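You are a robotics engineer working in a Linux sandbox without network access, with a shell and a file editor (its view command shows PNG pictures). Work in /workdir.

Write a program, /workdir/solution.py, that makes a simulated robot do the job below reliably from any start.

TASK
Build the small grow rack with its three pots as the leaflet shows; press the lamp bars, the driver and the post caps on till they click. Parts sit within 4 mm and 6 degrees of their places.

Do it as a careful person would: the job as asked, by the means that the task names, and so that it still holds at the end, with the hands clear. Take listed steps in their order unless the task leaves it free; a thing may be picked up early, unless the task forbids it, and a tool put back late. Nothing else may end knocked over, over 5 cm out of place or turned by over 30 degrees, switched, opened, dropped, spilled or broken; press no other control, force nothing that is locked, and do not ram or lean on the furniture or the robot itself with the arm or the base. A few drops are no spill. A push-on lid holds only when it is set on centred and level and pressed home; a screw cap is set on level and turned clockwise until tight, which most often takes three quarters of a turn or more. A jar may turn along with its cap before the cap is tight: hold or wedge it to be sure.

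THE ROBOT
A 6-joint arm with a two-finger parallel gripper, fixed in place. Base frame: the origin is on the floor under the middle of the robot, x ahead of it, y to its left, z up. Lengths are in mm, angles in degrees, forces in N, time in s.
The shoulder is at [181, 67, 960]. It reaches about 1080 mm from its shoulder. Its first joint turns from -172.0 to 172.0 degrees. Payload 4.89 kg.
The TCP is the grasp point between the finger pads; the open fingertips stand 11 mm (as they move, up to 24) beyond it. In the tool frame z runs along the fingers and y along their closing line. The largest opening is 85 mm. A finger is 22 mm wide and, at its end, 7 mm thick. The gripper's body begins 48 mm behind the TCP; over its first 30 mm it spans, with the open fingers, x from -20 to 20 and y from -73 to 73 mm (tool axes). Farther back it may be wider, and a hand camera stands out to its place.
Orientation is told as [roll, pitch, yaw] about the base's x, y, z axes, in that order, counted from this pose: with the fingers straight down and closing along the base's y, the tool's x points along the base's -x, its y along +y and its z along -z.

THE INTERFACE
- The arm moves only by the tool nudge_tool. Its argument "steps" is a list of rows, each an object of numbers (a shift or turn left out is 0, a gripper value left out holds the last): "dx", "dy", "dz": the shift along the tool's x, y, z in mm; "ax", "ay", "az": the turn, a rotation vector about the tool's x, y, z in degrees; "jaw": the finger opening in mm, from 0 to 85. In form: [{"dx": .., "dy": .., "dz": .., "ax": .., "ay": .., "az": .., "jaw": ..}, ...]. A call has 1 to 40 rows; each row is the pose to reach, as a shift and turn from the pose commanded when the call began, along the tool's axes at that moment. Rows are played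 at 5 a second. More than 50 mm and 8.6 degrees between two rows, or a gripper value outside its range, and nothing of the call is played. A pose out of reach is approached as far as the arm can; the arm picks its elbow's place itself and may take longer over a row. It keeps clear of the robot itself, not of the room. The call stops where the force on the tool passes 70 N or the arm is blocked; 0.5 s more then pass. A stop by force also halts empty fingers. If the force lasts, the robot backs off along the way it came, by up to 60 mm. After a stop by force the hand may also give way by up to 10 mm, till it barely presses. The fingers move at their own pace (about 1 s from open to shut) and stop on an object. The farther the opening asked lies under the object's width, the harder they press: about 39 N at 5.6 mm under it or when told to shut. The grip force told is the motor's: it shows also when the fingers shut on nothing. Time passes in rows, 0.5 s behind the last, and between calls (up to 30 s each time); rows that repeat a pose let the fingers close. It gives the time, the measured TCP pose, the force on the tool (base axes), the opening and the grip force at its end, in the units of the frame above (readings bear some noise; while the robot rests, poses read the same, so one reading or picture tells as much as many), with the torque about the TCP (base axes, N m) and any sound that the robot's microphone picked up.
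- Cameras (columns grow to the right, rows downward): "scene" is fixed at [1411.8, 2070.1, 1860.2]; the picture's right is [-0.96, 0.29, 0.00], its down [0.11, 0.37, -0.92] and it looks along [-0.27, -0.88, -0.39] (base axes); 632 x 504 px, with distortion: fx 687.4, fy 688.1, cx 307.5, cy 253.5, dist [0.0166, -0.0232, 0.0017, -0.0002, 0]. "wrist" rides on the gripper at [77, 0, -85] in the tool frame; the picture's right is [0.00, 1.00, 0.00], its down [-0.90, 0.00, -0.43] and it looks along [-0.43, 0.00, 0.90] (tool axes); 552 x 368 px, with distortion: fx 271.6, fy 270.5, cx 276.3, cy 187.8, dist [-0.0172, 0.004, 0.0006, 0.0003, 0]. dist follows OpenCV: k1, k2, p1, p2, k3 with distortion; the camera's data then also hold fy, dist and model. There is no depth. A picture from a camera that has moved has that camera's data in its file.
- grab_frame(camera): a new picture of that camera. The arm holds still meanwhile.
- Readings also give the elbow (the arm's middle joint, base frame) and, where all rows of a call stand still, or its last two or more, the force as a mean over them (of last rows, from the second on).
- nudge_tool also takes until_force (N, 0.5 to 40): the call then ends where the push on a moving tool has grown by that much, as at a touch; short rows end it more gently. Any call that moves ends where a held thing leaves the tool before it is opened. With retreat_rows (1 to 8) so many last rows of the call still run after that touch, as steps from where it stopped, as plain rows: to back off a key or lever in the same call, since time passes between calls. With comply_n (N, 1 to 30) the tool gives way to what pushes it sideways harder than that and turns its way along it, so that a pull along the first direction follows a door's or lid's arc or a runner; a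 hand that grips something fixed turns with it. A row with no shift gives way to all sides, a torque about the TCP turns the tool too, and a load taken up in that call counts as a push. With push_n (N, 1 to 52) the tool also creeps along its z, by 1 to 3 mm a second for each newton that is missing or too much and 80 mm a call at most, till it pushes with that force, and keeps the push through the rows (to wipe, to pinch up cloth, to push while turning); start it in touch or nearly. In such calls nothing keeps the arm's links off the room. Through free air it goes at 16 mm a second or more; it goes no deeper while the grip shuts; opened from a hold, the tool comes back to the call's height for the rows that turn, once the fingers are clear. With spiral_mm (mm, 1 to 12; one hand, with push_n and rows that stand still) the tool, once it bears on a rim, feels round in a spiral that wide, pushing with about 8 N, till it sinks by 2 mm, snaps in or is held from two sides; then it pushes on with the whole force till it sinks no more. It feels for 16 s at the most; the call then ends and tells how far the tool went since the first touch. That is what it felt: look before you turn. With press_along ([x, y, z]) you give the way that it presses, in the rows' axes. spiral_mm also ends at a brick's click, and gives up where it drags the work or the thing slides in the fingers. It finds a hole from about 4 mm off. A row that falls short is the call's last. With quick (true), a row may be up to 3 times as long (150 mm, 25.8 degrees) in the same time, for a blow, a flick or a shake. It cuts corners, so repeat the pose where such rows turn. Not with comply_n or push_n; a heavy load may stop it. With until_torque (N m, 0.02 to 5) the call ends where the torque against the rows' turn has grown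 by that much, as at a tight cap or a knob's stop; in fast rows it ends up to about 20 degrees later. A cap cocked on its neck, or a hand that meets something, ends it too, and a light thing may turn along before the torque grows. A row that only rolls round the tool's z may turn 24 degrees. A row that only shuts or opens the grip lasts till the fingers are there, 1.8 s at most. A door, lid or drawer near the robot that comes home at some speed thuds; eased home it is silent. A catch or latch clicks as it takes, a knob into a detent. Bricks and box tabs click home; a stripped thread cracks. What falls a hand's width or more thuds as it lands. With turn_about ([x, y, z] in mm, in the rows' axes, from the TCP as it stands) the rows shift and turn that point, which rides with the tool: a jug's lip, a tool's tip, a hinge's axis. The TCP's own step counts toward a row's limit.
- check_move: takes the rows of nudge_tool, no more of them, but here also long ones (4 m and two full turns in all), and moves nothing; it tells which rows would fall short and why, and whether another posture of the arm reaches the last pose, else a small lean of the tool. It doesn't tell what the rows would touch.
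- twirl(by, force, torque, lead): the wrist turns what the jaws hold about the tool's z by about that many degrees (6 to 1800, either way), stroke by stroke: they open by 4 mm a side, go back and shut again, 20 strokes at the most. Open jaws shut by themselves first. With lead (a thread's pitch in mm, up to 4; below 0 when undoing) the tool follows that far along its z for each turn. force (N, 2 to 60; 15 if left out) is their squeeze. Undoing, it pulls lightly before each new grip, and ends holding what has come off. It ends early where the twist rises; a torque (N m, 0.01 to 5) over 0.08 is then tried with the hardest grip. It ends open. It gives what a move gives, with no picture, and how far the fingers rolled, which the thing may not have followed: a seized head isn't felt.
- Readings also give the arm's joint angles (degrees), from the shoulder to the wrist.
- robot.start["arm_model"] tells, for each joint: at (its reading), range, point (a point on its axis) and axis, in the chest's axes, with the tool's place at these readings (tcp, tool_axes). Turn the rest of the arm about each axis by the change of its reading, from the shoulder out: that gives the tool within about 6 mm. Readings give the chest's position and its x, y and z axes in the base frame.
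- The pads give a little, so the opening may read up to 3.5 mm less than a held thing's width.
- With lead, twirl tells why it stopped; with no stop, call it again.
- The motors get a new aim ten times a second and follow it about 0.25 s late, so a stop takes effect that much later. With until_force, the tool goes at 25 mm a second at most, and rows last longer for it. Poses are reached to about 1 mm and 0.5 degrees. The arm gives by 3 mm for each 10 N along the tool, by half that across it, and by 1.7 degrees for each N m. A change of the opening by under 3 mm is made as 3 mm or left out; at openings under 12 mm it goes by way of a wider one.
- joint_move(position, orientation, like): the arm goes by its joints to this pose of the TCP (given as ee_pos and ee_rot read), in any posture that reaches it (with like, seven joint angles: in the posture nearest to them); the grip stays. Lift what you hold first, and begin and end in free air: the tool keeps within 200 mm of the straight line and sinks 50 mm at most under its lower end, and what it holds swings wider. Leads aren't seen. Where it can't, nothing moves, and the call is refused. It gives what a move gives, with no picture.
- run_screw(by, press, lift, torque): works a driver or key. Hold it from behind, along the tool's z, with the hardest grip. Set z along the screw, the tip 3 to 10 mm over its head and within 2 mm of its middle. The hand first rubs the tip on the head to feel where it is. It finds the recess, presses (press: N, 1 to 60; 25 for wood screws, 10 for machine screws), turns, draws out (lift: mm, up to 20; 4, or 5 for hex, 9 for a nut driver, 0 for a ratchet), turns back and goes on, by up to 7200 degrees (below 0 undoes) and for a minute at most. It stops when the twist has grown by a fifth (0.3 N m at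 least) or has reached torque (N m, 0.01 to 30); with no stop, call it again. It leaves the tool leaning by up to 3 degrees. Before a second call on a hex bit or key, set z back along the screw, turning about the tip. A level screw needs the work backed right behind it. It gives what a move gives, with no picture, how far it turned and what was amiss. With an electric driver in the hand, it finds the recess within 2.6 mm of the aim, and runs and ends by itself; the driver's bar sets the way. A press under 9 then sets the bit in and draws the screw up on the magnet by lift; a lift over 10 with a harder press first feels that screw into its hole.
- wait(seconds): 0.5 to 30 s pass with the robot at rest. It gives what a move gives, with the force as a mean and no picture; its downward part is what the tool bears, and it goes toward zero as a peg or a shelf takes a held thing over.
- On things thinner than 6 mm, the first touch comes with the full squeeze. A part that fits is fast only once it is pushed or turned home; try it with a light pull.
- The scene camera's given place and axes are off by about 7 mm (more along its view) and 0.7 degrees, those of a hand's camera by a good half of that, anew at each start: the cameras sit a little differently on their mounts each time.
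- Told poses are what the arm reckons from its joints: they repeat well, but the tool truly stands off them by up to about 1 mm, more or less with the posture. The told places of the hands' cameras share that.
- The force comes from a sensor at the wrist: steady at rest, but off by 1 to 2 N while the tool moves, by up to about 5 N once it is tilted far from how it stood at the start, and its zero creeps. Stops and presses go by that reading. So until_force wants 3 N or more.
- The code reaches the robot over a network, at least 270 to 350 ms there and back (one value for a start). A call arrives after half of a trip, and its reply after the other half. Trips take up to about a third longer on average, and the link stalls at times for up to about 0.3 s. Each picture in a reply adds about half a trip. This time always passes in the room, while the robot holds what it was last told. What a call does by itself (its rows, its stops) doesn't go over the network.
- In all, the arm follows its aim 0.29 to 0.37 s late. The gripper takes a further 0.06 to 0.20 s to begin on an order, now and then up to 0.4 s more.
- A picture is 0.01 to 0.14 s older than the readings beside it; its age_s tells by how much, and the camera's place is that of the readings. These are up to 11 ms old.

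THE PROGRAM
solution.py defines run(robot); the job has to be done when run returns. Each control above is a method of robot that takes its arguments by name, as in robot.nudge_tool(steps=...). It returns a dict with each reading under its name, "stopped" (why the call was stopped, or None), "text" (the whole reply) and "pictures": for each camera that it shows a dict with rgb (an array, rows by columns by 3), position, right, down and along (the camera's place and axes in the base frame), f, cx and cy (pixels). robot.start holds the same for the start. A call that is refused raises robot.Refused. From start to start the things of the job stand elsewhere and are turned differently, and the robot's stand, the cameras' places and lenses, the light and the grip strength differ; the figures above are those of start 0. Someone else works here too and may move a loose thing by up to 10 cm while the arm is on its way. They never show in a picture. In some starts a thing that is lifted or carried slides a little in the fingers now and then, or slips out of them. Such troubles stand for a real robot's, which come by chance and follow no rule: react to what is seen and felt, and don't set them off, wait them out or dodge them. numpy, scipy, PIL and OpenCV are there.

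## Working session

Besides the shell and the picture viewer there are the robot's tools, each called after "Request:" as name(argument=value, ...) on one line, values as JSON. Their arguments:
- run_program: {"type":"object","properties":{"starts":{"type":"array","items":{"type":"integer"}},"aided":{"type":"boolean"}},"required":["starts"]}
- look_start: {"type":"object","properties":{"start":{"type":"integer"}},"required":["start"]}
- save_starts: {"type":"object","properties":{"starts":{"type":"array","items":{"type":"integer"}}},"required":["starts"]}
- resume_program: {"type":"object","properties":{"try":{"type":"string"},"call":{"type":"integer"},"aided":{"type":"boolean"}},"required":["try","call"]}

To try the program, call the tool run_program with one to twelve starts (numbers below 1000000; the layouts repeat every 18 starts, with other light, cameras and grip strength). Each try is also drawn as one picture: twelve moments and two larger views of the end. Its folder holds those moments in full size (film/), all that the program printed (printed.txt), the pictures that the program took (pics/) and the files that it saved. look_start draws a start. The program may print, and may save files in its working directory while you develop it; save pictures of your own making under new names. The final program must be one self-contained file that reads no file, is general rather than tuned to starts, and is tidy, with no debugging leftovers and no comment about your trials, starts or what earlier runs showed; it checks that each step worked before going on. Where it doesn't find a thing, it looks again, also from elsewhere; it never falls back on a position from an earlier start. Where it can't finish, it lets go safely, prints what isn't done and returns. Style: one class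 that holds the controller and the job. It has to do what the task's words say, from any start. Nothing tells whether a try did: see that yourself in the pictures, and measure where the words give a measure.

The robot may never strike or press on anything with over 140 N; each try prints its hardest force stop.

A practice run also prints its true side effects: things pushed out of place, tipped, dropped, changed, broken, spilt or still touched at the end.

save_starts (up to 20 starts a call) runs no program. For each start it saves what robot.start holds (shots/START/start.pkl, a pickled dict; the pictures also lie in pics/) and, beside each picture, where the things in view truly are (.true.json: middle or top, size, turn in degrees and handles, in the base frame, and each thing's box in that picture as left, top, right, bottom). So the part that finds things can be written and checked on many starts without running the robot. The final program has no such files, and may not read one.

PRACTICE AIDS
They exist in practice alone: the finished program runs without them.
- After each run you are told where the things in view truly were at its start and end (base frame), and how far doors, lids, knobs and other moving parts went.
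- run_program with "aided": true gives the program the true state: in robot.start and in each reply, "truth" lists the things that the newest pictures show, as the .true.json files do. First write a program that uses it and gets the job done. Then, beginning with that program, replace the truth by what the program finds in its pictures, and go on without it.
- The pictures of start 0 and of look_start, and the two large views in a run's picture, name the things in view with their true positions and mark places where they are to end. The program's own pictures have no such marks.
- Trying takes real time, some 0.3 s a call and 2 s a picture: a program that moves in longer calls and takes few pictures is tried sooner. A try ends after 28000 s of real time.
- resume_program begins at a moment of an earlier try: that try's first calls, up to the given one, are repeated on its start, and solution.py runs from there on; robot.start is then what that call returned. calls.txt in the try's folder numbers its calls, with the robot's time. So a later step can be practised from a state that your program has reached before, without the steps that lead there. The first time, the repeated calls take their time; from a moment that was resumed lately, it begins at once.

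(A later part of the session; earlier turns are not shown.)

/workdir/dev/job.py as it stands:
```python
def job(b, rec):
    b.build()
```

```bash
cd /workdir; wc -l src/*.py; cat dev/build.sh; grep -n "TROUBLE\|fell short\|=====" runs/058_start137/log.txt | head -80
```

```text
   471 src/a_head.py
   273 src/b_motion.py
   204 src/c_vision.py
   125 src/d_setup.py
   269 src/e_find.py
   298 src/f_handle.py
   151 src/g_job.py
     4 src/z_run.py
  1795 total
#!/bin/bash
# dev/build.sh [final|jobfile]
cd /workdir
if [ "$1" = final ]; then cat src/[a-z]_*.py | grep -v '^ *dbg(' > solution.py
else cat src/[a-z]_*.py dev/tail.py ${1:-dev/job.py} > solution.py; fi
python3 -c "import solution"
81:===== tray [0.0 0.0 24.0|0.0 0.0 0.0]
106:TROUBLE drop tray
135:===== tray [0.0 0.0 24.0|0.0 0.0 0.0]
170:===== kale pot [-74.3 -0.4 27.8|0.0 -0.0 0.0]
194:TROUBLE drop kale pot
222:===== kale pot [-74.3 -0.4 27.8|0.0 -0.0 0.0]
295:===== shiso pot [-0.3 -0.4 27.8|0.0 -0.0 0.0]
330:===== radish pot [73.7 -0.3 27.9|0.0 -0.0 0.0]
377:===== post [135.0 62.0 6.0|0.0 0.0 -0.0]
407:===== post [134.6 -62.0 6.0|0.0 0.0 0.1]
485:===== post [-134.8 62.3 6.0|0.0 0.0 -0.1]
515:===== post [-135.0 -62.9 6.0|0.0 0.0 0.1]
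545:===== collar [134.7 62.1 142.3|-0.1 -0.2 90.0]
580:===== collar [135.0 -61.5 142.8|0.4 0.0 -89.9]
615:===== collar [-135.4 61.6 142.4|0.1 -0.2 89.9]
639:TROUBLE drop collar
663:===== collar [-135.4 61.6 142.4|0.1 -0.2 89.9]
698:===== collar [-134.6 -62.6 142.7|-0.6 0.0 -89.9]
733:===== frame [0.4 -0.7 145.5|0.0 0.0 0.1]
797:===== bar [0.5 34.9 163.7|-0.0 -0.0 -0.1]
821:TROUBLE drop bar
843:===== bar [0.5 34.9 163.7|-0.0 -0.0 -0.1]
890:TROUBLE the arm fell short of a pose
923:===== bar [0.5 34.9 163.7|-0.0 -0.0 -0.1]
965:TROUBLE the bar doesn't sit in its place
983:===== bar [0.5 34.9 163.7|-0.0 -0.0 -0.1]
1030:TROUBLE the arm fell short of a pose
1054:===== bar [0.5 34.9 163.7|-0.0 -0.0 -0.1]
1124:TROUBLE the bar hasn't clicked
1145:===== bar [0.5 34.9 163.7|-0.0 -0.0 -0.1]
1253:TROUBLE the bar hasn't clicked
1274:===== bar [0.5 34.9 163.7|-0.0 -0.0 -0.1]
1321:TROUBLE the arm fell short of a pose
1346:===== bar [0.4 -37.1 163.7|-0.0 -0.0 -0.1]
1370:TROUBLE drop bar
1392:===== bar [0.4 -37.1 163.7|-0.0 -0.0 -0.1]
1437:===== driver [0.4 -1.1 163.7|-0.0 -0.0 -0.1]
1462:TROUBLE drop driver
1492:===== driver [0.4 -1.1 163.7|-0.0 -0.0 -0.1]
1541:TROUBLE the driver doesn't sit in its place
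1559:===== driver [0.4 -1.1 163.7|-0.0 -0.0 -0.1]
1607:TROUBLE the driver doesn't sit in its place
1625:===== driver [0.4 -1.1 163.7|-0.0 -0.0 -0.1]
1681:===== cap [135.5 60.8 169.3|-0.0 -0.0 -0.1]
1715:===== cap [135.4 -63.2 169.3|-0.0 -0.0 -0.1]
1740:TROUBLE drop cap
1760:===== cap [135.4 -63.2 169.3|-0.0 -0.0 -0.1]
1791:===== cap [-134.5 61.0 169.1|-0.0 -0.0 -0.1]
1816:TROUBLE drop cap
1836:===== cap [-134.5 61.0 169.1|-0.0 -0.0 -0.1]
1870:TROUBLE the arm fell short of a pose
1892:===== cap [-134.5 61.0 169.1|-0.0 -0.0 -0.1]
1932:TROUBLE the arm fell short of a pose
1954:===== cap [-134.5 61.0 169.1|-0.0 -0.0 -0.1]
1994:TROUBLE the arm fell short of a pose
2016:===== cap [-134.5 61.0 169.1|-0.0 -0.0 -0.1]
2047:===== cap [-134.6 -63.0 169.1|-0.0 -0.0 -0.1]
2056:TROUBLE the cap isn't where it was seen
2093:===== cap [-134.6 -63.0 169.1|-0.0 -0.0 -0.1]
2094:TROUBLE no cap is to be seen
2131:===== cap [-134.6 -63.0 169.1|-0.0 -0.0 -0.1]
2132:TROUBLE no cap is to be seen
2169:===== cap [-134.6 -63.0 169.1|-0.0 -0.0 -0.1]
2170:TROUBLE no cap is to be seen
2207:===== cap [-134.6 -63.0 169.1|-0.0 -0.0 -0.1]
2208:TROUBLE no cap is to be seen
2245:===== cap [-134.6 -63.0 169.1|-0.0 -0.0 -0.1]
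2246:TROUBLE no cap is to be seen
2283:===== cap [-134.6 -63.0 169.1|-0.0 -0.0 -0.1]
2284:TROUBLE no cap is to be seen
```

```bash
cd /workdir; cat src/a_head.py src/b_motion.py
```

```text
"""Builds the small grow rack: tray, pots, posts, collars, lamp frame, lamp bars, driver and caps.

Poses are 4 x 4 matrices in mm. A part's frame has its origin under its middle, x along its length
and z up. The rack's frame lies on the mat under the base shelf, x to the right as the robot sees it
and y away from the robot.
"""
from contextlib import suppress
from functools import lru_cache
from itertools import islice, product
from operator import itemgetter
from types import SimpleNamespace

import cv2
import numpy as np
from scipy.fft import fft2, ifft2
from scipy.ndimage import gaussian_filter, map_coordinates, maximum_filter
from scipy.spatial.transform import Rotation

X, Y, Z = np.eye(3)


def shift(x=0.0, y=0.0, z=0.0):
    pose = np.eye(4)
    pose[:3, 3] = x, y, z
    return pose


def turn(axis, degrees=1.0):
    pose = np.eye(4)
    pose[:3, :3] = cv2.Rodrigues(np.asarray(axis, float) * np.radians(degrees))[0]
    return pose


def inverse(pose):
    return np.linalg.inv(pose)


def apply(pose, points):
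    return np.asarray(points, float) @ pose[:3, :3].T + pose[:3, 3]


def carry(pose, balls):
    """Moves rows of position and radius."""
    return np.c_[apply(pose, balls[:, :3]), balls[:, 3]]


def rotation_vector(pose):
    return Rotation.from_matrix(pose[:3, :3]).as_rotvec(degrees=True)


def cross(a, b):
    return np.array([a[1] * b[2] - a[2] * b[1], a[2] * b[0] - a[0] * b[2], a[0] * b[1] - a[1] * b[0]])


def heading(vector):
    return np.degrees(np.arctan2(vector[1], vector[0]))


def angle(a, b):
    return np.degrees(np.arctan2(np.linalg.norm(cross(a, b)), np.dot(a, b)))


def ramp(value, low, high):
    return np.clip((value - low) / (high - low), 0, 1)


def box(x0, x1, y0, y1, z0, z1):
    return np.array([(x, y, z) for x in (x0, x1) for y in (y0, y1) for z in (z0, z1)], float)


def rounded(half_x, half_y, radius, z):
    """Points round a level rectangle with rounded corners, anticlockwise."""
    a = np.radians(np.arange(7.5, 360, 15))
    c, s = np.cos(a), np.sin(a)
    return np.c_[radius * c + np.sign(c) * (half_x - radius), radius * s + np.sign(s) * (half_y - radius),
                 np.full(len(a), float(z))]


def pillow(half_x, half_y, height, radius):
    """Points on a box that is rounded all over."""
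    insets = [(radius * (1 - np.cos(a)), radius * (1 - np.sin(a))) for a in np.radians([0, 45, 90])]
    return np.vstack([rounded(half_x - side, half_y - side, radius - side, z)
                      for side, up in insets for z in (up, height - up)])


def lathe(*profile):
    """Points on a round body, from (radius, height) pairs."""
    return np.vstack([rounded(r, r, r, z) for r, z in profile])


def edge(start, end, count, sign=0):
    """Samples of a straight edge as rows of point, direction and sign (1: its left side is the brighter)."""
    start, end = np.array(start, float), np.array(end, float)
    along = (np.arange(count)[:, None] + 0.5) / count
    direction = (end - start) / np.linalg.norm(end - start)
    return np.c_[start + along * (end - start), np.tile([*direction, sign], (count, 1))]


def circle(x, y, z, radius, sign=0, count=12):
    a = np.linspace(0, 2 * np.pi, count, endpoint=False)
    c, s, one = np.cos(a), np.sin(a), np.ones(count)
    return np.c_[x + radius * c, y + radius * s, z * one, -s, c, 0 * one, sign * one]


def tip_length(opening):
    """How far the fingertips stand beyond the TCP."""
    return 11 + 0.93 * (np.sqrt(57.15 ** 2 - (opening / 2 - 4.9) ** 2) - 43)


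def finger_solids(opening):
    """Convex pieces of both fingers in the tool's frame."""
    tip, half = tip_length(opening), opening / 2
    pieces = [box(-11, 11, half, half + 7.5, tip - 38, tip),
              box(-7, 7, half + 7, half + 13.5, tip - 38, tip - 6),
              np.vstack([box(-11, 11, half + 7, half + 8, tip - 38, tip - 16),
                         box(-14, 14, half + 2, half + 31, tip - 56, tip - 44)]),
              np.vstack([box(-20, 20, half + 1, half + 15, tip - 50, tip - 40), box(-20, 20, 5, 20, -85, -70)]),
              np.vstack([box(-14, 14, half + 18, half + 31, tip - 56, tip - 44), box(-14, 14, 30, 66, -90, -62)])]
    return pieces + [piece * [1, -1, 1] for piece in pieces]


def block(x0, x1, y0, y1, z0, z1, radius=0.0, pose=np.eye(4)):
    """An obstacle: a box with rounded upright edges, as (pose of its middle, half sizes, radius)."""
    low, high = np.minimum([x0, y0, z0], [x1, y1, z1]), np.maximum([x0, y0, z0], [x1, y1, z1])
    return pose @ shift(*(low + high) / 2), (high - low) / 2, radius


def disc(radius, z0, z1, x=0.0, y=0.0):
    return block(x - radius, x + radius, y - radius, y + radius, z0, z1, radius)


def skin(blocks):
    """Points all over some blocks, as rows of position and radius."""
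    points = []
    for pose, half, radius in blocks:
        grid = np.meshgrid(*(np.linspace(-h, h, int(2 * h / 12) + 2) for h in half))
        grid = np.stack(grid, -1).reshape(-1, 3)
        grid = grid[(abs(grid) > half - 0.01).any(1)]
        corner = np.maximum(abs(grid[:, :2]) - half[:2] + radius, 0)
        beyond = 1 - radius / np.maximum(np.linalg.norm(corner, axis=1, keepdims=True), radius + 1e-6)
        grid[:, :2] -= np.sign(grid[:, :2]) * corner * beyond
        points.append(apply(pose, grid))
    return np.pad(np.vstack(points), ((0, 0), (0, 1)))


@lru_cache(64)
def hand_balls(opening):
    """The fingers, the gripper and its camera as rows of position and radius in the tool's frame."""
    tip, half = tip_length(opening), opening / 2
    side = [(x, half + y, tip - z, 0) for x in (-11, -5.5, 0, 5.5, 11) for y in (0, 7.5) for z in (0, 7, 14, 22)]
    side += [(x, half + 3.7, tip - z, 0) for x in (-11, 11) for z in (2, 4.5, 9.5, 12, 16.5, 19)]
    side += [(x, half + 13.8, tip - z, 0) for x in (-7, 0, 7) for z in (5.5, 12, 19, 26)]
    side += [(x, half + y, tip - z, 8) for x in (-6, 6) for y, z in ((7, 33), (14, 42), (23, 51), (8, 50))]
    side += [(0, 22, -70, 20), (0, 46, -72, 20), (0, half / 2 + 32, tip - 68, 16), (80, 12, -98, 22)]
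    side += [(-45, 12, -87, 8), (-45, 12, -103, 8), (-50, 13, -128, 11), (-50, 13, -148, 11)]
    middle = [(0, 0, -70, 20), (0, 0, -112, 42), (0, 0, -150, 46), (0, 0, -195, 46), (50, 0, -118, 22),
              (-42, 0, -90, 11), (-48, 0, -132, 13)]
    return np.vstack([side, np.array(side) * [1, -1, 1, 1], middle])


def oblong(half_x, half_y, z, sign=0, share=1.0, pitch=4):
    """Samples of the middle share of the edges of a level rectangle, anticlockwise."""
    corners = np.array([(half_x, -half_y, z), (half_x, half_y, z), (-half_x, half_y, z), (-half_x, -half_y, z)])
    halves = (np.roll(corners, -1, 0) - corners) / 2
    return np.vstack([edge(a + half * (1 - share), a + half * (1 + share), int(2 * np.linalg.norm(half) / pitch), sign)
                      for a, half in zip(corners, halves)])


def stack(blocks):
    return [np.array(column) for column in zip(*blocks)]


def grips(width, low, tilts=(0, -8, 8, -16, 16, -24, 24), place=np.eye(4), cost=0.0):
    """Ways to take a part from its top and across y, at some tilts about y, with the pads down to the height low."""
    return [SimpleNamespace(width=width, cost=cost + abs(tilt) / 15, play=None, hover=10,
                            pose=place @ shift(z=low + 11 * abs(np.sin(np.radians(tilt)))) @ turn(Y, tilt) @ DOWN
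                            @ shift(z=-tip_length(width))) for tilt in tilts]


def off_centre_grips(width, low, offsets, tilts=(0, -8, 8, -16, 16, -24, 24), place=np.eye(4)):
    """Ways to take a part whose middle can't be got at, the farther along x the dearer."""
    return [grip for k, x in enumerate(offsets) for sign in (-1, 1)
            for grip in grips(width, low, tilts, shift(sign * x) @ place, 5.4 + 1.4 * k)]


def slanting_grips(width, height, bites, slants=(35, 45, 55), place=np.eye(4), cost=0.0):
    """Ways to take a part so that it can be tipped about y, the fingertips a bite beyond a point on its axis."""
    return [SimpleNamespace(width=width, cost=cost + 3 + (bites[0] - bite) / 2, play=(0.8, 0.2, 1, 0.3, 1.5, 0.3),
                            pose=place @ shift(z=height) @ turn(Y, sign * slant) @ DOWN
                            @ shift(z=bite - tip_length(width)))
            for bite in bites for slant in slants for sign in ((1, -1) if slant % 180 else (1,))]


def attitudes(tilts, span=1, step=1):
    """For each angle that a part may be tipped over by, its orientations as it faces any way."""
    return [[turn(Z, yaw) @ turn(X, tilt) for yaw in range(0, span, step)] for tilt in tilts]


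def face(middle, along, across, marked=False, contrast=0.15, dots=False):
    """A patch that is or isn't marked with ribs (or with coloured dots); along x across points out of the part."""
    a, b = np.meshgrid(np.linspace(-1, 1, 101), np.linspace(-1, 1, 15))
    normal = cross(along, across)
    return SimpleNamespace(points=middle + a[..., None] * along + b[..., None] * across, dots=dots,
                           normal=normal / np.linalg.norm(normal), sign=1 if marked else -1, contrast=contrast)


def long_faces(half_x, half_y, height):
    """The ribbed top and the plain long sides of a box."""
    x, y, z, middle = half_x * X, (half_y - 3.5) * Y, (height / 2 - 3.5) * Z, height / 2 * Z
    return [face(2 * middle, x, y, True), face(middle - half_y * Y, x, z), face(middle + half_y * Y, x, -z)]


def make_shape(colour, solids, blocks, height, edges=(), turns=2, **more):
    """What the program knows of a kind of part.

    solids, edges, faces: what the camera sees of it; veil: what hides some of that; blocks: what the hand must avoid.
    turns: in so many turns about z it looks the same; rolls: turns about x that look nearly the same.
    area, attitudes: how much of its colour a small part shows (mm2) and how it may lie; plan: the edges of a long
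    part as seen from above; sure: the share of its edges that must be seen.
    grips: for building it in; spare_grips: for moving or righting it; rests: tilts to leave it at, the best first.
    bridges: whether it stands steady across the mat's edge; slides, swings, play: how it may slip in the fingers.
    """
    points = skin(blocks)
    length = max(points[:, 0].max() - 15, 0)
    usual = dict(lids=(), faces=(), veil=None, plan_colour=None, area=None, sure=0.5, rolls=(), attitudes=[np.eye(4)],
                 grips=[], spare_grips=[], rests=(0,), bridges=False,
                 slides=(-6, -3, 3, 6, 9), swings=(-12, 12), play=(0.3, 0.3, 0.5, 0.3, 0.5, 0.3),
                 core=np.linspace((-length, 0, height / 2), (length, 0, height / 2), 9))
    shape = SimpleNamespace(
        colour=colour, solids=solids, blocks=blocks, skin=points, hull=points[:, :3], height=height,
        size=np.ptp(points, axis=0).max(), middle=np.array([0, 0, height / 2]), edges=list(edges),
        turns=[turn(Z, 360 * k / turns) for k in range(turns)], **{**usual, **more})
    for grip in shape.grips + shape.spare_grips:
        x, _, z = apply(inverse(grip.pose), shape.hull).T
        grip.slant = angle(grip.pose[:3, 2], -Z)
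        grip.hover = tip_length(grip.width) - z[abs(x) < 18].min() + 10
    return shape


def tray_shape():
    walls = [block(-112.5, 112.5, s * 40, s * 42.5, 0, 20) for s in (-1, 1)]
    walls += [block(s * 110, s * 112.5, -42.5, 42.5, 0, 20) for s in (-1, 1)]
    return make_shape("lime", [np.vstack([rounded(110.6, 40.3, 5, 0), rounded(112.5, 42.5, 5, 20)])],
                      walls + [block(-111, 111, -41, 41, 0, 4)], 20, plan=oblong(113, 43, 14), plan_colour="lime",
                      sure=0.45, grips=grips(2.5, 6, place=shift(y=-41)) + grips(2.5, 6, place=shift(y=41)),
                      swings=(-6, 6), play=(0.5, 0.5, 2, 3, 2, 0.5))


def pot_shape(colour):
    plants = block(-21, 21, -21, 21, 48, 68)
    steps = [block(-half, half, -half, half, 10.5 * k, 10.5 * (k + 1), 4)
             for k, half in enumerate((22, 23.3, 24.6, 26))]
    return make_shape(colour, [np.vstack([rounded(21, 21, 4, 0), rounded(26, 26, 4, 42)])],
                      steps + [block(-25, 25, -25, 25, 42, 66, 4)], 42, turns=4, veil=stack([plants]),
                      lids=[(Z, oblong(24.4, 24.4, 42, -1, 0.85, 2))], area=(150, 9000), sure=0.2,
                      attitudes=attitudes([0], 90, 10) + attitudes([83.2], 360, 15), grips=grips(52, 22),
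                      spare_grips=slanting_grips(52, 32, (14, 10), (35, 45, 55, 83, 110)), slides=DEEP_SLIDES)


def post_shape():
    return make_shape("chrome", [lathe((6, 0), (6, 174)), lathe((9, 133), (9, 136))],
                      [disc(6, 0, 174), disc(9, 133, 137)], 174, turns=24,
                      lids=[(Z, circle(0, 0, 174, 5.8, count=30)), (Z, circle(0, 0, 136, 9, count=40))],
                      core=np.linspace(40 * Z, 160 * Z, 9), plan=oblong(87, 4.5, 11), plan_colour="chrome",
                      attitudes=[turn(Y, 88.7)], rolls=(180,),
                      faces=[face(z * Z + 6 * out, 4 * cross(Z, out), 7 * Z, z > 87)
                             for z in (134.5, 39.5) for out in (X, Y, -X, -Y)],
                      grips=grips(12, 141) + slanting_grips(12, 90, (-1, -2.5), (40, 45, 50)),
                      spare_grips=[grip for z in (90, 65, 115, 38, 155, 12)
                                   for grip in slanting_grips(12, z, (5, 2.5), (90, 70, 110), cost=abs(z - 90) / 40)],
                      rests=(88.7,),
                      slides=range(3, 31, 3), swings=(), play=(0.1, 0.1, 1, 0.05, 0.05, 0.05))


def collar_shape():
    return make_shape("black", [lathe((13.5, 0), (13.5, 3.5)), lathe((11.5, 3.5), (9.2, 20.7))],
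                      [disc(13.5, 0, 3.5), disc(10.8, 3.5, 21)], 21, turns=24, area=(250, 1500), sure=0.45,
                      lids=[(Z, circle(0, 0, 20.7, 6.5, -1))],
                      attitudes=attitudes([0, 180]) + attitudes([30, 101.7], 360, 30), grips=grips(22, 5.5),
                      spare_grips=(slanting_grips(21, 13, (1, -1)) + slanting_grips(27, 2, (6, 4), (125, 135, 145))
                                   + slanting_grips(27, 2, (8,), (100, 180)) + off_centre_grips(22, 5.5, (4,))),
                      rests=(0, 101.7))


def frame_shape():
    solids, edges = [], []
    blocks = [block(-96, 96, -18.5, 18.5, 16, 19)]
    for s in (-1, 1):
        solids.append(box(30.8, 33.3, -18.3, 18.3, 19, 25) * [s, 1, 1])
        edges.append(edge((s * 114, -18, 19), (s * 114, 18, 19), 6))
        blocks += [block(s * 96, s * 114, -60, 60, 16, 25), block(s * 15, s * 33, -18.5, 18.5, 19, 25),
                   block(-135, 135, s * 60.3, s * 63.7, 2, 18), block(s * 133.3, s * 136.7, -62, 62, 2, 18)]
        for k in (-1, 1):
            solids += [wall * [s, k, 1] for wall in (
                box(15.2, 33.3, 15.8, 18.3, 19, 25), box(110.7, 113.2, 22.7, 49.3, 19, 25),
                box(97.2, 113.2, 46.8, 49.3, 19, 25), box(97.2, 113.2, 22.7, 25.2, 19, 25))]
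            edges += [edge((s * 36, k * 18.5, 19), (s * 92, k * 18.5, 19), 12),
                      edge((s * 96, k * 22, 19), (s * 96, k * 56, 19), 6),
< truncated lines 299-458 >
...50)]
        self.held = None
        self.strictness = 1.0
        self.reference = []
        self.phantoms = []
        self.landings = []
        self.snags = []
        self.gain = np.ones(3)
        self.mount_error = np.eye(4)
        self.finger_margin = 25
        picture = robot.start["pictures"]["wrist"]
        self.mount = inverse(self.tool) @ self.camera_pose(picture)
        self.links = self.measure_arm(robot.start["arm_model"], robot.start["chest position"])

    # ---------------------------------------------------------------- the arm

    @property
    def tool(self):
        """The measured pose of the TCP."""
        pose = shift(*self.reading["ee_pos"])
        pose[:3, :3] = Rotation.from_euler("xyz", self.reading["ee_rot"], degrees=True).as_matrix()
        return self.world @ pose @ DOWN

    @property
    def aim(self):
        """The commanded pose of the TCP, from which rows count."""
        return self.world @ self.commanded

    @property
    def force(self):
        return self.world[:3, :3] @ self.reading["wrist_force"]

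    @staticmethod
    def measure_arm(model, chest):
        """The arm's axis and link lengths."""
        point, axis = np.array(model["point"]), np.array(model["axis"])
        flat = point - np.outer(point @ axis[1], axis[1])
        wrist = point[6] + axis[6] * ((point[5] - point[6]) @ axis[6])
        side = (wrist - point[0]) @ axis[1]
        return SimpleNamespace(
            foot=point[0] + chest, upper=np.linalg.norm(flat[3] - flat[1]), fore=np.linalg.norm(flat[4] - flat[3]),
            side=side, link=abs((wrist - point[4]) @ axis[5]), hand=np.linalg.norm(wrist - model["tcp"]))

    def posture(self, pose, reserve=10):
        """The arm's links for a pose of the TCP, as rows of position and radius; None if it is out of reach."""
        arm, pose = self.links, inverse(self.world) @ pose
        wrist = pose[:3, 3] - arm.hand * pose[:3, 2] - arm.foot
        spread = np.hypot(*wrist[:2])
        if spread < 260 + reserve or pose[2, 2] > -0.35:
            return None
        pan = np.arctan2(wrist[1], wrist[0]) - np.arcsin(arm.side / spread)
        if not PAN_RANGE[0] < np.degrees(pan) < PAN_RANGE[1]:
            return None
        out, across = np.array([np.cos(pan), np.sin(pan), 0]), np.array([-np.sin(pan), np.cos(pan), 0])
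        link = cross(pose[:3, 2], across)
        link /= np.linalg.norm(link)
        corner = wrist - arm.link * link
        end = corner - arm.side * across
        span = np.linalg.norm(end)
        roll = np.degrees(np.arctan2(-link @ pose[:3, 1], -link @ pose[:3, 0]))
        near_stand = end[2] < reserve - 70 and end @ out < 320 + reserve
        if near_stand or not 200 < span < arm.upper + arm.fore - reserve or abs(roll) > 172 - 0.3 * reserve:
            return None
        lift = (np.arctan2(end[2], end @ out)
                + np.arccos((span ** 2 + arm.upper ** 2 - arm.fore ** 2) / (2 * span * arm.upper)))
        elbow = arm.upper * (np.cos(lift) * out + np.sin(lift) * Z)
        joints = [wrist, (wrist + corner) / 2, corner, (corner + end) / 2, *np.linspace(end, elbow, 7)]
        return np.c_[apply(self.world, np.array(joints) + arm.foot), np.full(len(joints), 58.0)]

    def lean_and_twist(self, pose):
        """An orientation as a lean from straight down and a twist, counted the way that the wrist can go."""
        axis = cross(-Z, pose[:3, 2])
        lean = axis / (np.linalg.norm(axis) + 1e-9) * angle(-Z, pose[:3, 2])
        twist = heading((turn(-lean) @ pose @ DOWN)[:3, 0])
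        wrist = pose[:3, 3] - self.links.hand * pose[:3, 2] - apply(self.world, self.links.foot)
        middle = heading(wrist) - np.degrees(np.arcsin(min(1.0, self.links.side / np.hypot(*wrist[:2]))))
        return np.array([*lean, middle + (twist - middle + 180) % 360 - 180])

    def between(self, start, end, step, degrees=7.5):
        """Poses along a straight move, without its start."""
        a, b = self.lean_and_twist(start), self.lean_and_twist(end)
        turning = np.linalg.norm(b[:3] - a[:3]) + abs(b[3] - a[3])
        count = int(max(np.linalg.norm(end[:3, 3] - start[:3, 3]) / step, turning / degrees)) + 1
        poses = []
        for k in np.arange(1, count + 1) / count:
            mixed = a + k * (b - a)
            poses.append(shift(*(start + k * (end - start))[:3, 3]) @ turn(mixed[:3]) @ turn(Z, mixed[3]) @ DOWN)
        return poses

    def call(self, control, **arguments):
        try:
            return control(**arguments)
        except self.robot.Refused as refusal:
            raise self.Failed(f"a call was refused ({refusal})") from refusal

    def play(self, poses, **options):
        """Sends poses as rows. Tells whether all of them were played."""
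        while poses:
            origin = self.aim
            steps = [inverse(origin) @ pose for pose in poses[:40]]
            rows = [dict(zip(("dx", "dy", "dz", "ax", "ay", "az", "jaw"),
                             map(float, (*step[:3, 3], *rotation_vector(step), self.jaw)))) for step in steps]
            self.note(self.call(self.robot.nudge_tool, steps=rows, **options))
            self.commanded = inverse(self.world) @ poses[len(rows) - 1]
            if self.reading["stopped"]:
                on_line = "row's line" in self.reading["stopped"]
                self.commanded = inverse(self.world) @ (self.nearest_on([origin, *poses[:40]], self.tool)
                                                        if on_line else self.tool)
                self.doubt = 3.0
                return False
            poses = poses[40:]
        return True

    @staticmethod
    def nearest_on(path, pose):
        """The pose on a path that lies nearest to a pose."""
        poses = np.concatenate([np.linspace(a, b, 21) for a, b in zip(path, path[1:])])
        best = poses[np.argmin(np.linalg.norm((poses - pose)[:, :3] * [50, 50, 50, 1], axis=(1, 2)))].copy()
        best[:3, :3] = Rotation.from_matrix(best[:3, :3]).as_matrix()
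        return best

    def note(self, reading):
        self.reading = reading
        self.clicked |= any(line.startswith("heard") and ("snap" in line or "click" in line)
                            for line in reading["text"].splitlines())

    def move(self, *stops, step=45.0):
        """Goes through free air by straight lines, pausing at each corner."""
        poses, start = [], self.aim
        for stop in stops:
            poses += self.between(start, stop, step) + [stop]
            start = stop
        if not self.play(poses):
            raise self.Failed(self.reading["stopped"].split(";")[0])
        if np.linalg.norm(self.tool[:3, 3] - self.aim[:3, 3]) > 8:
            self.commanded, self.doubt = inverse(self.world) @ self.tool, 10.0
            raise self.Failed("the arm fell short of a pose")
        self.track_aim()

    def track_aim(self):
        """The commanded pose isn't told, so its estimate is drawn toward where the free tool comes to rest."""
        share, error = self.doubt / (self.doubt + 1), inverse(self.aim) @ self.tool
        self.commanded = self.commanded @ shift(*error[:3, 3] * share) @ turn(rotation_vector(error), share)
        self.doubt = share + 0.05

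    def feel(self, way, limit, step=2.0):
        """Shifts the tool slowly until it is pushed back with limit N. Tells whether it met something."""
        start = self.aim
        if self.play(self.between(start, shift(*way) @ start, step), until_force=limit):
            return False
        if "as much as was asked" not in self.reading["stopped"]:
            raise self.Failed(self.reading["stopped"].split(";")[0])
        return True

    def set_jaw(self, opening):
        opening = float(np.clip(opening, 0, 85))
        if opening != self.jaw:
            self.jaw = opening
            self.play([self.aim] * 2)

    # ---------------------------------------------------------------- keeping clear

    def obstacles(self, without=(), extra=None):
        """The blocks of the station, of the parts and (unless extra is given) of uncharted space, stacked."""
        blocks = STATION + self.background + (self.uncharted if extra is None else extra)
        for part in self.parts:
            if part is not self.held and not any(part is other for other in without):
                blocks += [(part.pose @ pose, half, radius) for pose, half, radius in part.shape.blocks]
        return stack(blocks)

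    @staticmethod
    def gaps(balls, obstacles):
        """How far each ball (a row of position and radius) is from the obstacles, up to 30 mm."""
        poses, halves, radii = obstacles
        middle = balls[:, :3].mean(0)
        size = (np.linalg.norm(balls[:, :3] - middle, axis=1) + balls[:, 3]).max()
        gaps = abs(np.einsum("mi,mij->mj", middle - poses[:, :3, 3], poses[:, :3, :3])) - halves
        near = np.linalg.norm(np.maximum(gaps, 0), axis=1) < size + 30
        if not near.any():
            return np.full(len(balls), 30.0)
        poses, halves, radii = poses[near], halves[near], radii[near, None]
        q = abs((balls[:, :3] - poses[:, None, :3, 3]) @ poses[:, :3, :3]) - halves[:, None]
        x, y, z = q[..., 0] + radii, q[..., 1] + radii, q[..., 2]
        flat = np.hypot(np.maximum(x, 0), np.maximum(y, 0)) + np.minimum(np.maximum(x, y), 0) - radii
        gaps = np.hypot(np.maximum(flat, 0), np.maximum(z, 0)) + np.minimum(np.maximum(flat, z), 0)
        return np.minimum(30.0, gaps.min(0) - balls[:, 3])

    def clearance(self, balls, obstacles):
        return self.gaps(balls, obstacles).min()

    @staticmethod
    def hidden(points, eye, obstacles):
        """For each point, whether an obstacle stands between it and the eye."""
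        poses, halves, radii = obstacles
        halves = (halves - np.c_[radii, radii, 0 * radii] * 0.12)[:, None]
        starts = (points - poses[:, None, :3, 3]) @ poses[:, :3, :3]
        ways = (eye - points) @ poses[:, :3, :3] + 1e-9
        a, b = (-halves - starts) / ways, (halves - starts) / ways
        skip = 3 / np.linalg.norm(eye - points, axis=1)
        return (np.maximum(np.minimum(a, b).max(2), skip) < np.minimum(np.maximum(a, b).min(2), 1)).any(0)

    def room(self, pose, balls, obstacles):
        """The clearance of the arm and of balls that ride with the tool; far below 0 if out of reach."""
        arm = self.posture(pose, 6)
        if arm is None:
            return -999.0
        return min(self.clearance(carry(pose, balls), obstacles), self.clearance(arm, obstacles))

    def rise(self, pose, balls, obstacles):
        """Poses that lift the tool step by step, giving way to obstacles and to the limit of the arm's reach."""
        def ease(pose):
            return min(self.room(pose, balls, obstacles), 22) - 30 * (self.posture(pose, 12) is None)

        path = [pose]
        while path[-1][2, 3] < CEILING:
            best = shift(z=12) @ path[-1]
            if ease(best) < 22:
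                sides = [shift(*apply(turn(Z, way), size * X)) @ best for size in (5, 12) for way in range(0, 360, 45)]
                best = max([best, *sides], key=lambda pose: ease(pose) - 0.1 * np.linalg.norm((pose - best)[:3, 3]))
            path.append(best)
        return path

    @staticmethod
    def corners(path):
        """The poses at which a path bends or ends."""
        path = [b for a, b in zip([0, *path], path) if not np.allclose(a, b, atol=0.01)]
        return [b for a, b, c in zip(path, path[1:], path[2:]) if not np.allclose(b - a, c - b, atol=0.01)] + path[-1:]

    def routes(self, start, goal, balls, obstacles):
        """Lists of stops from one pose to another, the shortest first. They cross well above all loose parts."""
        tallest = max([0] + [part.shape.hull[:, 2].max() for part in self.loose()
                             if part.name != "post" and part is not self.held])
        lowest = tallest + 10 + max(np.max(balls[:, 3] - balls[:, :3] @ end[2, :3]) for end in (start, goal))
        lower_end = min(start[2, 3], goal[2, 3])
        if lower_end > lowest or np.linalg.norm((goal - start)[:2, 3]) < 30:
            yield [goal]
        rises, routes = [self.rise(end, balls, obstacles) for end in (start, goal)], []
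        for height in np.arange(max(lowest, lower_end), CEILING, 24):
            up, down = (self.corners([pose for pose in path if pose[2, 3] < height + 12] or path[:1]) for path in rises)
            detours = [[]]
            for y in (-130, -220):
                first, last = (shift(y=min(0.0, y - pose[1, 3])) @ pose for pose in (up[-1], down[-1]))
                detours += [[first], [last], [first, last]]
                detours += [[first, shift(x) @ last, shift(x) @ down[-1]] for x in (-70, 70)]
                detours += [[shift(x) @ up[-1], shift(x) @ first, last] for x in (-70, 70)]
            routes += [[start, *up, *detour, *down[::-1], goal] for detour in detours]
        routes.sort(key=lambda route: np.sum(np.linalg.norm(np.diff(route, axis=0)[:, :3, 3], axis=1) + 10))
        yield from map(self.corners, routes)

    def find_route(self, goal):
        """Stops that lead to a pose over or round whatever is in the way, with what the hand holds, or None."""
        start, obstacles = self.aim, self.obstacles()
        balls = hand_balls(self.reading["width"])
        if self.held:
            balls = np.vstack([balls, carry(self.held.grip, self.held.shape.skin)])
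        ends = [(end[:3, 3], self.clearance(carry(end, balls), obstacles) if end is start and self.posture(end) is None
                 else self.room(end, balls, obstacles)) for end in (start, goal)]
        if ends[1][1] <= 0:
            return None
        known = {}

        def lack(a, b):
            """By how much a stretch comes too near to things; near the route's ends it may be as near as they are."""
            key, worst = a.tobytes() + b.tobytes(), 0.0
            for pose in () if key in known else self.between(a, b, 15, 6):
                wanted = min(20.0, *(room - 1 + (0.12 - min(room, 0) / 60) * np.linalg.norm(pose[:3, 3] - at)
                                     for at, room in ends))
                worst = max(worst, (wanted - self.room(pose, balls, obstacles)) / max(wanted, 2))
                if worst > 0.75:
                    break
            return known.setdefault(key, worst)

        best, least = None, 0.75
        for route in self.routes(start, goal, balls, obstacles):
            stretches = list(zip((start, *route), route))
            if all(lack(*stretch) < least for stretch in stretches):
                best, least = route, max(lack(*stretch) for stretch in stretches) - 0.1
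                if least < 0:
                    break
        return best

    def travel(self, goal):
        route = self.find_route(goal)
        if route is None:
            raise self.Failed("no free way for the arm")
        self.move(*route, step=30 if self.held else 45)
```

```bash
cd /workdir; sed -n 295,471p src/a_head.py
```

```text
                box(15.2, 33.3, 15.8, 18.3, 19, 25), box(110.7, 113.2, 22.7, 49.3, 19, 25),
                box(97.2, 113.2, 46.8, 49.3, 19, 25), box(97.2, 113.2, 22.7, 25.2, 19, 25))]
            edges += [edge((s * 36, k * 18.5, 19), (s * 92, k * 18.5, 19), 12),
                      edge((s * 96, k * 22, 19), (s * 96, k * 56, 19), 6),
                      edge((s * 98, k * 60, 19), (s * 112, k * 60, 19), 3),
                      circle(s * 135, k * 62, 19, 13.8), circle(s * 135, k * 62, 19, 10.1)]
            blocks.append(disc(15, 0, 19, s * 135, k * 62))
    rails = [edge((-115, y, 19), (115, y, 19), 12) for y in (-62, 62)]
    return make_shape("black", solids, blocks, 25, edges, plan=np.vstack(edges + rails), sure=0.4,
                      grips=grips(37, 3), spare_grips=grips(66.6, 19.3, range(-32, 33, 8), turn(Z, 90)), bridges=True,
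                      swings=(-14, -6, 6, 14), play=(0.5, 0.3, 1, 0.5, 2, 0.3))


def bar_shape():
    lids, spare_grips = [], []
    for roll, width, rim_height, low in ((0, 20, 7.2, -5), (90, 16, 10, 2.5), (-90, 16, 10, 2.5), (180, 20, 7.2, 1)):
        side, rim = shift(z=8) @ turn(X, roll), oblong(109.8, width / 2 - 0.2, rim_height, 1)
        lids.append((side[:3, 2], np.c_[apply(side, rim[:, :3]), rim[:, 3:6] @ side[:3, :3].T, rim[:, 6]]))
        spare_grips += grips(width, low, place=side) if roll else []
        spare_grips += off_centre_grips(width, low, (35, 70, 98), (0, -16, 16), side)
    lamps = [face(0 * Z, 85 * X, -6.5 * Y, True, 0.2, True), face(16 * Z, 85 * X, 6.5 * Y, False, 0.2, True)]
    return make_shape("pale", [pillow(110, 10, 16, 1.1)], [block(-110, 110, -10, 10, 0, 16)], 16,
                      lids=lids, plan=oblong(110, 10.5, 16), plan_colour="white",
                      attitudes=[np.eye(4), turn(X, 90)], faces=long_faces(85, 10, 16) + lamps, rolls=(90, 180, 270),
                      grips=grips(20, 3) + grips(20, 7.5, cost=1) + grips(20, 11.3, (0,), cost=4),
                      spare_grips=spare_grips, rests=(0, 40, -40, 138, -138),
                      swings=(-6, 6), play=(0.3, 0.3, 1, 0.5, 1, 0.3))


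def driver_shape():
    return make_shape("yellow", [pillow(30, 15, 28, 2.6)], [block(-30, 30, -15, 15, 0, 28)], 28, area=(700, 6000),
                      attitudes=attitudes([0], 180, 10) + [[turn(Z, yaw) @ turn(Y, 90) for yaw in range(0, 90, 10)]],
                      faces=long_faces(24, 15, 28) + [face(0 * Z, 24 * X, -11.5 * Y)], rolls=(90, 180, 270),
                      grips=grips(60, 8, place=turn(Z, 90)) + grips(30, 9) + grips(30, 17.5, cost=2),
                      spare_grips=(slanting_grips(60, 14, (4, 1), (35, 45, 55, 90, 125, 135, 145, 180), turn(Z, 90))
                                   + slanting_grips(30, 14, (3,), (35, 45, 55, 90))
                                   + slanting_grips(28, 0, (5,), (0, 180), shift(z=14) @ turn(X, 90))),
                      rests=(0, 90, -90), slides=DEEP_SLIDES)


def cap_shape():
    return make_shape("green", [lathe((9.8, 0), (9.8, 15.8), (8.3, 17.3))], [disc(10, 0, 17)], 17, turns=24,
                      area=(120, 1100), attitudes=attitudes([0]) + attitudes([30], 360, 30) + attitudes([90], 180, 20),
                      faces=[face(0 * Z, 2 * X, -8 * Y, True, 0.35), face(17.3 * Z, 2 * X, 8 * Y, False, 0.35)],
                      rolls=(180,), grips=grips(19.6, 3),
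                      spare_grips=(slanting_grips(19.6, 8.6, (1, -0.5, -2), (35, 45, 55, 125, 135, 145))
                                   + slanting_grips(19.6, 12, (-1,), (45, 55))
                                   + slanting_grips(19.6, 8.6, (5.5,), (180,))
                                   + [grip for z in (8.6, 4.6, 12.6) for grip in slanting_grips(19.6, z, (5.5,), (90,))]
                                   + off_centre_grips(19.6, 3, (4, 7.5))
                                   + slanting_grips(17.3, 0, (6, 3), (0,), shift(z=8.6) @ turn(X, 90))
                                   + slanting_grips(17.3, 0, (6, 3), (0,), shift(z=8.6) @ turn(X, -90))),
                      rests=(0, 90))


def base_shape():
    corners = np.array([(122.4, -59, 24), (122.4, 59, 24), (-122.4, 59, 24), (-122.4, -59, 24)])
    edges = [edge(0.9 * a + 0.1 * b, 0.1 * a + 0.9 * b, 20, 1) for a, b in zip(corners, np.roll(corners, -1, 0))]
    blocks = [block(-137, 137, -64, 64, 0, 24)]
    for x, y in SOCKETS:
        edges += [circle(x, y, 32.3, 11.8), circle(x, y, 30.2, 6.4, -1)]
        blocks.append(disc(12.5, 0, 32.5, x, y))
    return make_shape("white", [], blocks, 24, edges)


DOWN = turn(Y, 180)
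DEEP_SLIDES = (-6, -3, 4, 8, 12, 16)
SOCKETS = ((135, 62), (135, -62), (-135, 62), (-135, -62))
HOLDER = ((-215, -130), (-215, -65), (-215, 0), (-215, 65))
MAT = (-437, 445, -223, 107)
BENCH = (-760, 720, -262, 440)
PLAN = (-760, 720, -310, 330)
BENCH_LEVEL = -8
CEILING = 400
PAN_RANGE = (-106, 30)
# Where to try a part that doesn't go in (x, y), and how much higher than expected it may then sit.
PROBES = ((0, 0, 0), (0, 0, 1.5), (0, 2.2, 0), (0, -2.2, 0), (2.2, 0, 0), (-2.2, 0, 0), (0, 0, 2.5))
ATTEMPTS = 7
USUAL_MAT_HEIGHT = 748
MAT_COLOUR = np.array([95, 122, 160])

# Soft limits (none, full, full, none) of hue, saturation and value, once the mat has MAT_COLOUR.
COLOURS = {
    "lime": ((88, 93, 108, 116), (0.55, 0.75, 2, 3), (30, 50, 999, 1000)),
    "green": ((108, 116, 148, 165), (0.25, 0.38, 0.8, 0.9), (25, 45, 999, 1000)),
    "yellow": ((36, 41, 62, 68), (0.4, 0.58, 2, 3), (60, 90, 999, 1000)),
    "orange": ((-15, -3, 34, 40), (0.15, 0.35, 2, 3), (45, 70, 999, 1000)),
    "purple": ((255, 268, 296, 310), (0.3, 0.42, 2, 3), (25, 40, 999, 1000)),
    "blue": ((216, 220, 240, 250), (0.55, 0.68, 2, 3), (25, 40, 999, 1000)),
    "black": (None, (-2, -1, 0.55, 0.75), (-2, -1, 55, 135)),
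    "white": (None, (-2, -1, 0.12, 0.25), (135, 215, 999, 1000)),
    "pale": (None, (-2, -1, 0.2, 0.32), (70, 110, 999, 1000)),
    "mat": ((195, 205, 222, 232), (0.15, 0.25, 0.55, 0.65), (45, 70, 999, 1000)),
}

SHAPES = {"base": base_shape(), "tray": tray_shape(), "kale pot": pot_shape("orange"),
          "shiso pot": pot_shape("purple"), "radish pot": pot_shape("blue"), "post": post_shape(),
          "collar": collar_shape(), "frame": frame_shape(), "bar": bar_shape(), "driver": driver_shape(),
          "cap": cap_shape()}
PARTS = {"frame": 1, "tray": 1, "kale pot": 1, "shiso pot": 1, "radish pot": 1, "bar": 2, "driver": 1, "collar": 4,
         "cap": 4, "post": 4}

HOLDER_LOOK = ((-215, -35, 70), 340, 160, 30)
# Where to look (x, y, heading of the look) for parts that the first survey has missed.
FURTHER_LOOKS = (((330, -80, 170), (130, 110, 160), (-130, 110, 160), (-330, -80, 10)),
                 ((-170, 90, 20), (0, -200, 0), (170, 90, 20), (520, -60, 20), (-520, -60, 160)))

# The area that a post may fall into, and the looks at it that later pictures are compared with.
WATCHED = (-400, 300, -262, 240)
WATCHING_LOOKS = [((x, y, 0), 330, azimuth, slant) for x, y, azimuth, slant in (
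    (-170, -110, 90, 15), (-150, 0, 140, 20), (-60, 110, 160, 20), (40, -90, 90, 15), (0, 120, 20, 20),
    (-170, 90, 60, 25))]

# What stands fast round the rack: bench, mat, post holder, the two rests of the lamp bars, wall shelf.
STATION = ([block(*BENCH, -50, BENCH_LEVEL), block(*MAT, -20, 0), block(-230, -200, -152, 87, 0, 25)]
           + [block(x - 4, x + 4, -200, -114.5, 0, 7) for x in (-70, 70)]
           + [block(-900, 900, 30, 500, 610, 700)])
FINISHED_RACK = [block(-150, 150, -77, 77, 0, 200)]
# Where parts may stand as long as they haven't been seen.
UNCHARTED = [block(*BENCH[:2], BENCH[2], -80, 0, 75), block(170, 720, -80, 130, 0, 75),
             block(-760, -170, -80, 130, 0, 75), block(-230, -200, -145, 80, 0, 185)]


def step(name, carrier, place, entry, clicks=False):
    """A step of the leaflet: a kind of part, the step whose part carries it, and its place on that part.

    entry is the height over its place at which the part may meet a rim.
    """
    return SimpleNamespace(name=name, carrier=carrier, place=place, entry=entry, clicks=clicks)


LEAFLET = {
    "tray": step("tray", "base", shift(z=24), 6),
    "kale pot": step("kale pot", "tray", shift(-74, 0, 4), 20),
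    "shiso pot": step("shiso pot", "tray", shift(0, 0, 4), 20),
    "radish pot": step("radish pot", "tray", shift(74, 0, 4), 20),
    **{f"post {k + 1}": step("post", "base", shift(x, y, 6), 27) for k, (x, y) in enumerate(SOCKETS)},
    **{f"collar {k + 1}": step("collar", f"post {k + 1}", shift(z=137), 38) for k in range(4)},
    "frame": step("frame", "base", shift(z=145.5), 35),
    **{f"bar {k + 1}": step("bar", "frame", shift(0, y, 19), 6, True) for k, y in enumerate((36, -36))},
    "driver": step("driver", "frame", shift(z=19), 6, True),
    **{f"cap {k + 1}": step("cap", "frame", shift(x, y, 24.5), 10.5, True) for k, (x, y) in enumerate(SOCKETS)},
}


class RackBuilder:
    """The controller and the job."""

    Failed = type("Failed", (Exception,), {})
    MISHAPS = Failed, ValueError, cv2.error

    def __init__(self, robot):
        self.robot = robot
        self.reading = robot.start
        self.world = np.eye(4)
        self.commanded = self.tool
        self.jaw = 85.0
        self.clicked = False
        self.doubt = 1.0
        self.parts = []
        self.base = self.add_part("base", np.eye(4), built_in=True)
        self.done = {"base": self.base}
        self.uncharted = UNCHARTED
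        self.background = [block(*BENCH[:2], 130, 440, 0, 250)]
        self.held = None
        self.strictness = 1.0
        self.reference = []
        self.phantoms = []
        self.landings = []
        self.snags = []
        self.gain = np.ones(3)
        self.mount_error = np.eye(4)
        self.finger_margin = 25
        picture = robot.start["pictures"]["wrist"]
        self.mount = inverse(self.tool) @ self.camera_pose(picture)
        self.links = self.measure_arm(robot.start["arm_model"], robot.start["chest position"])
```

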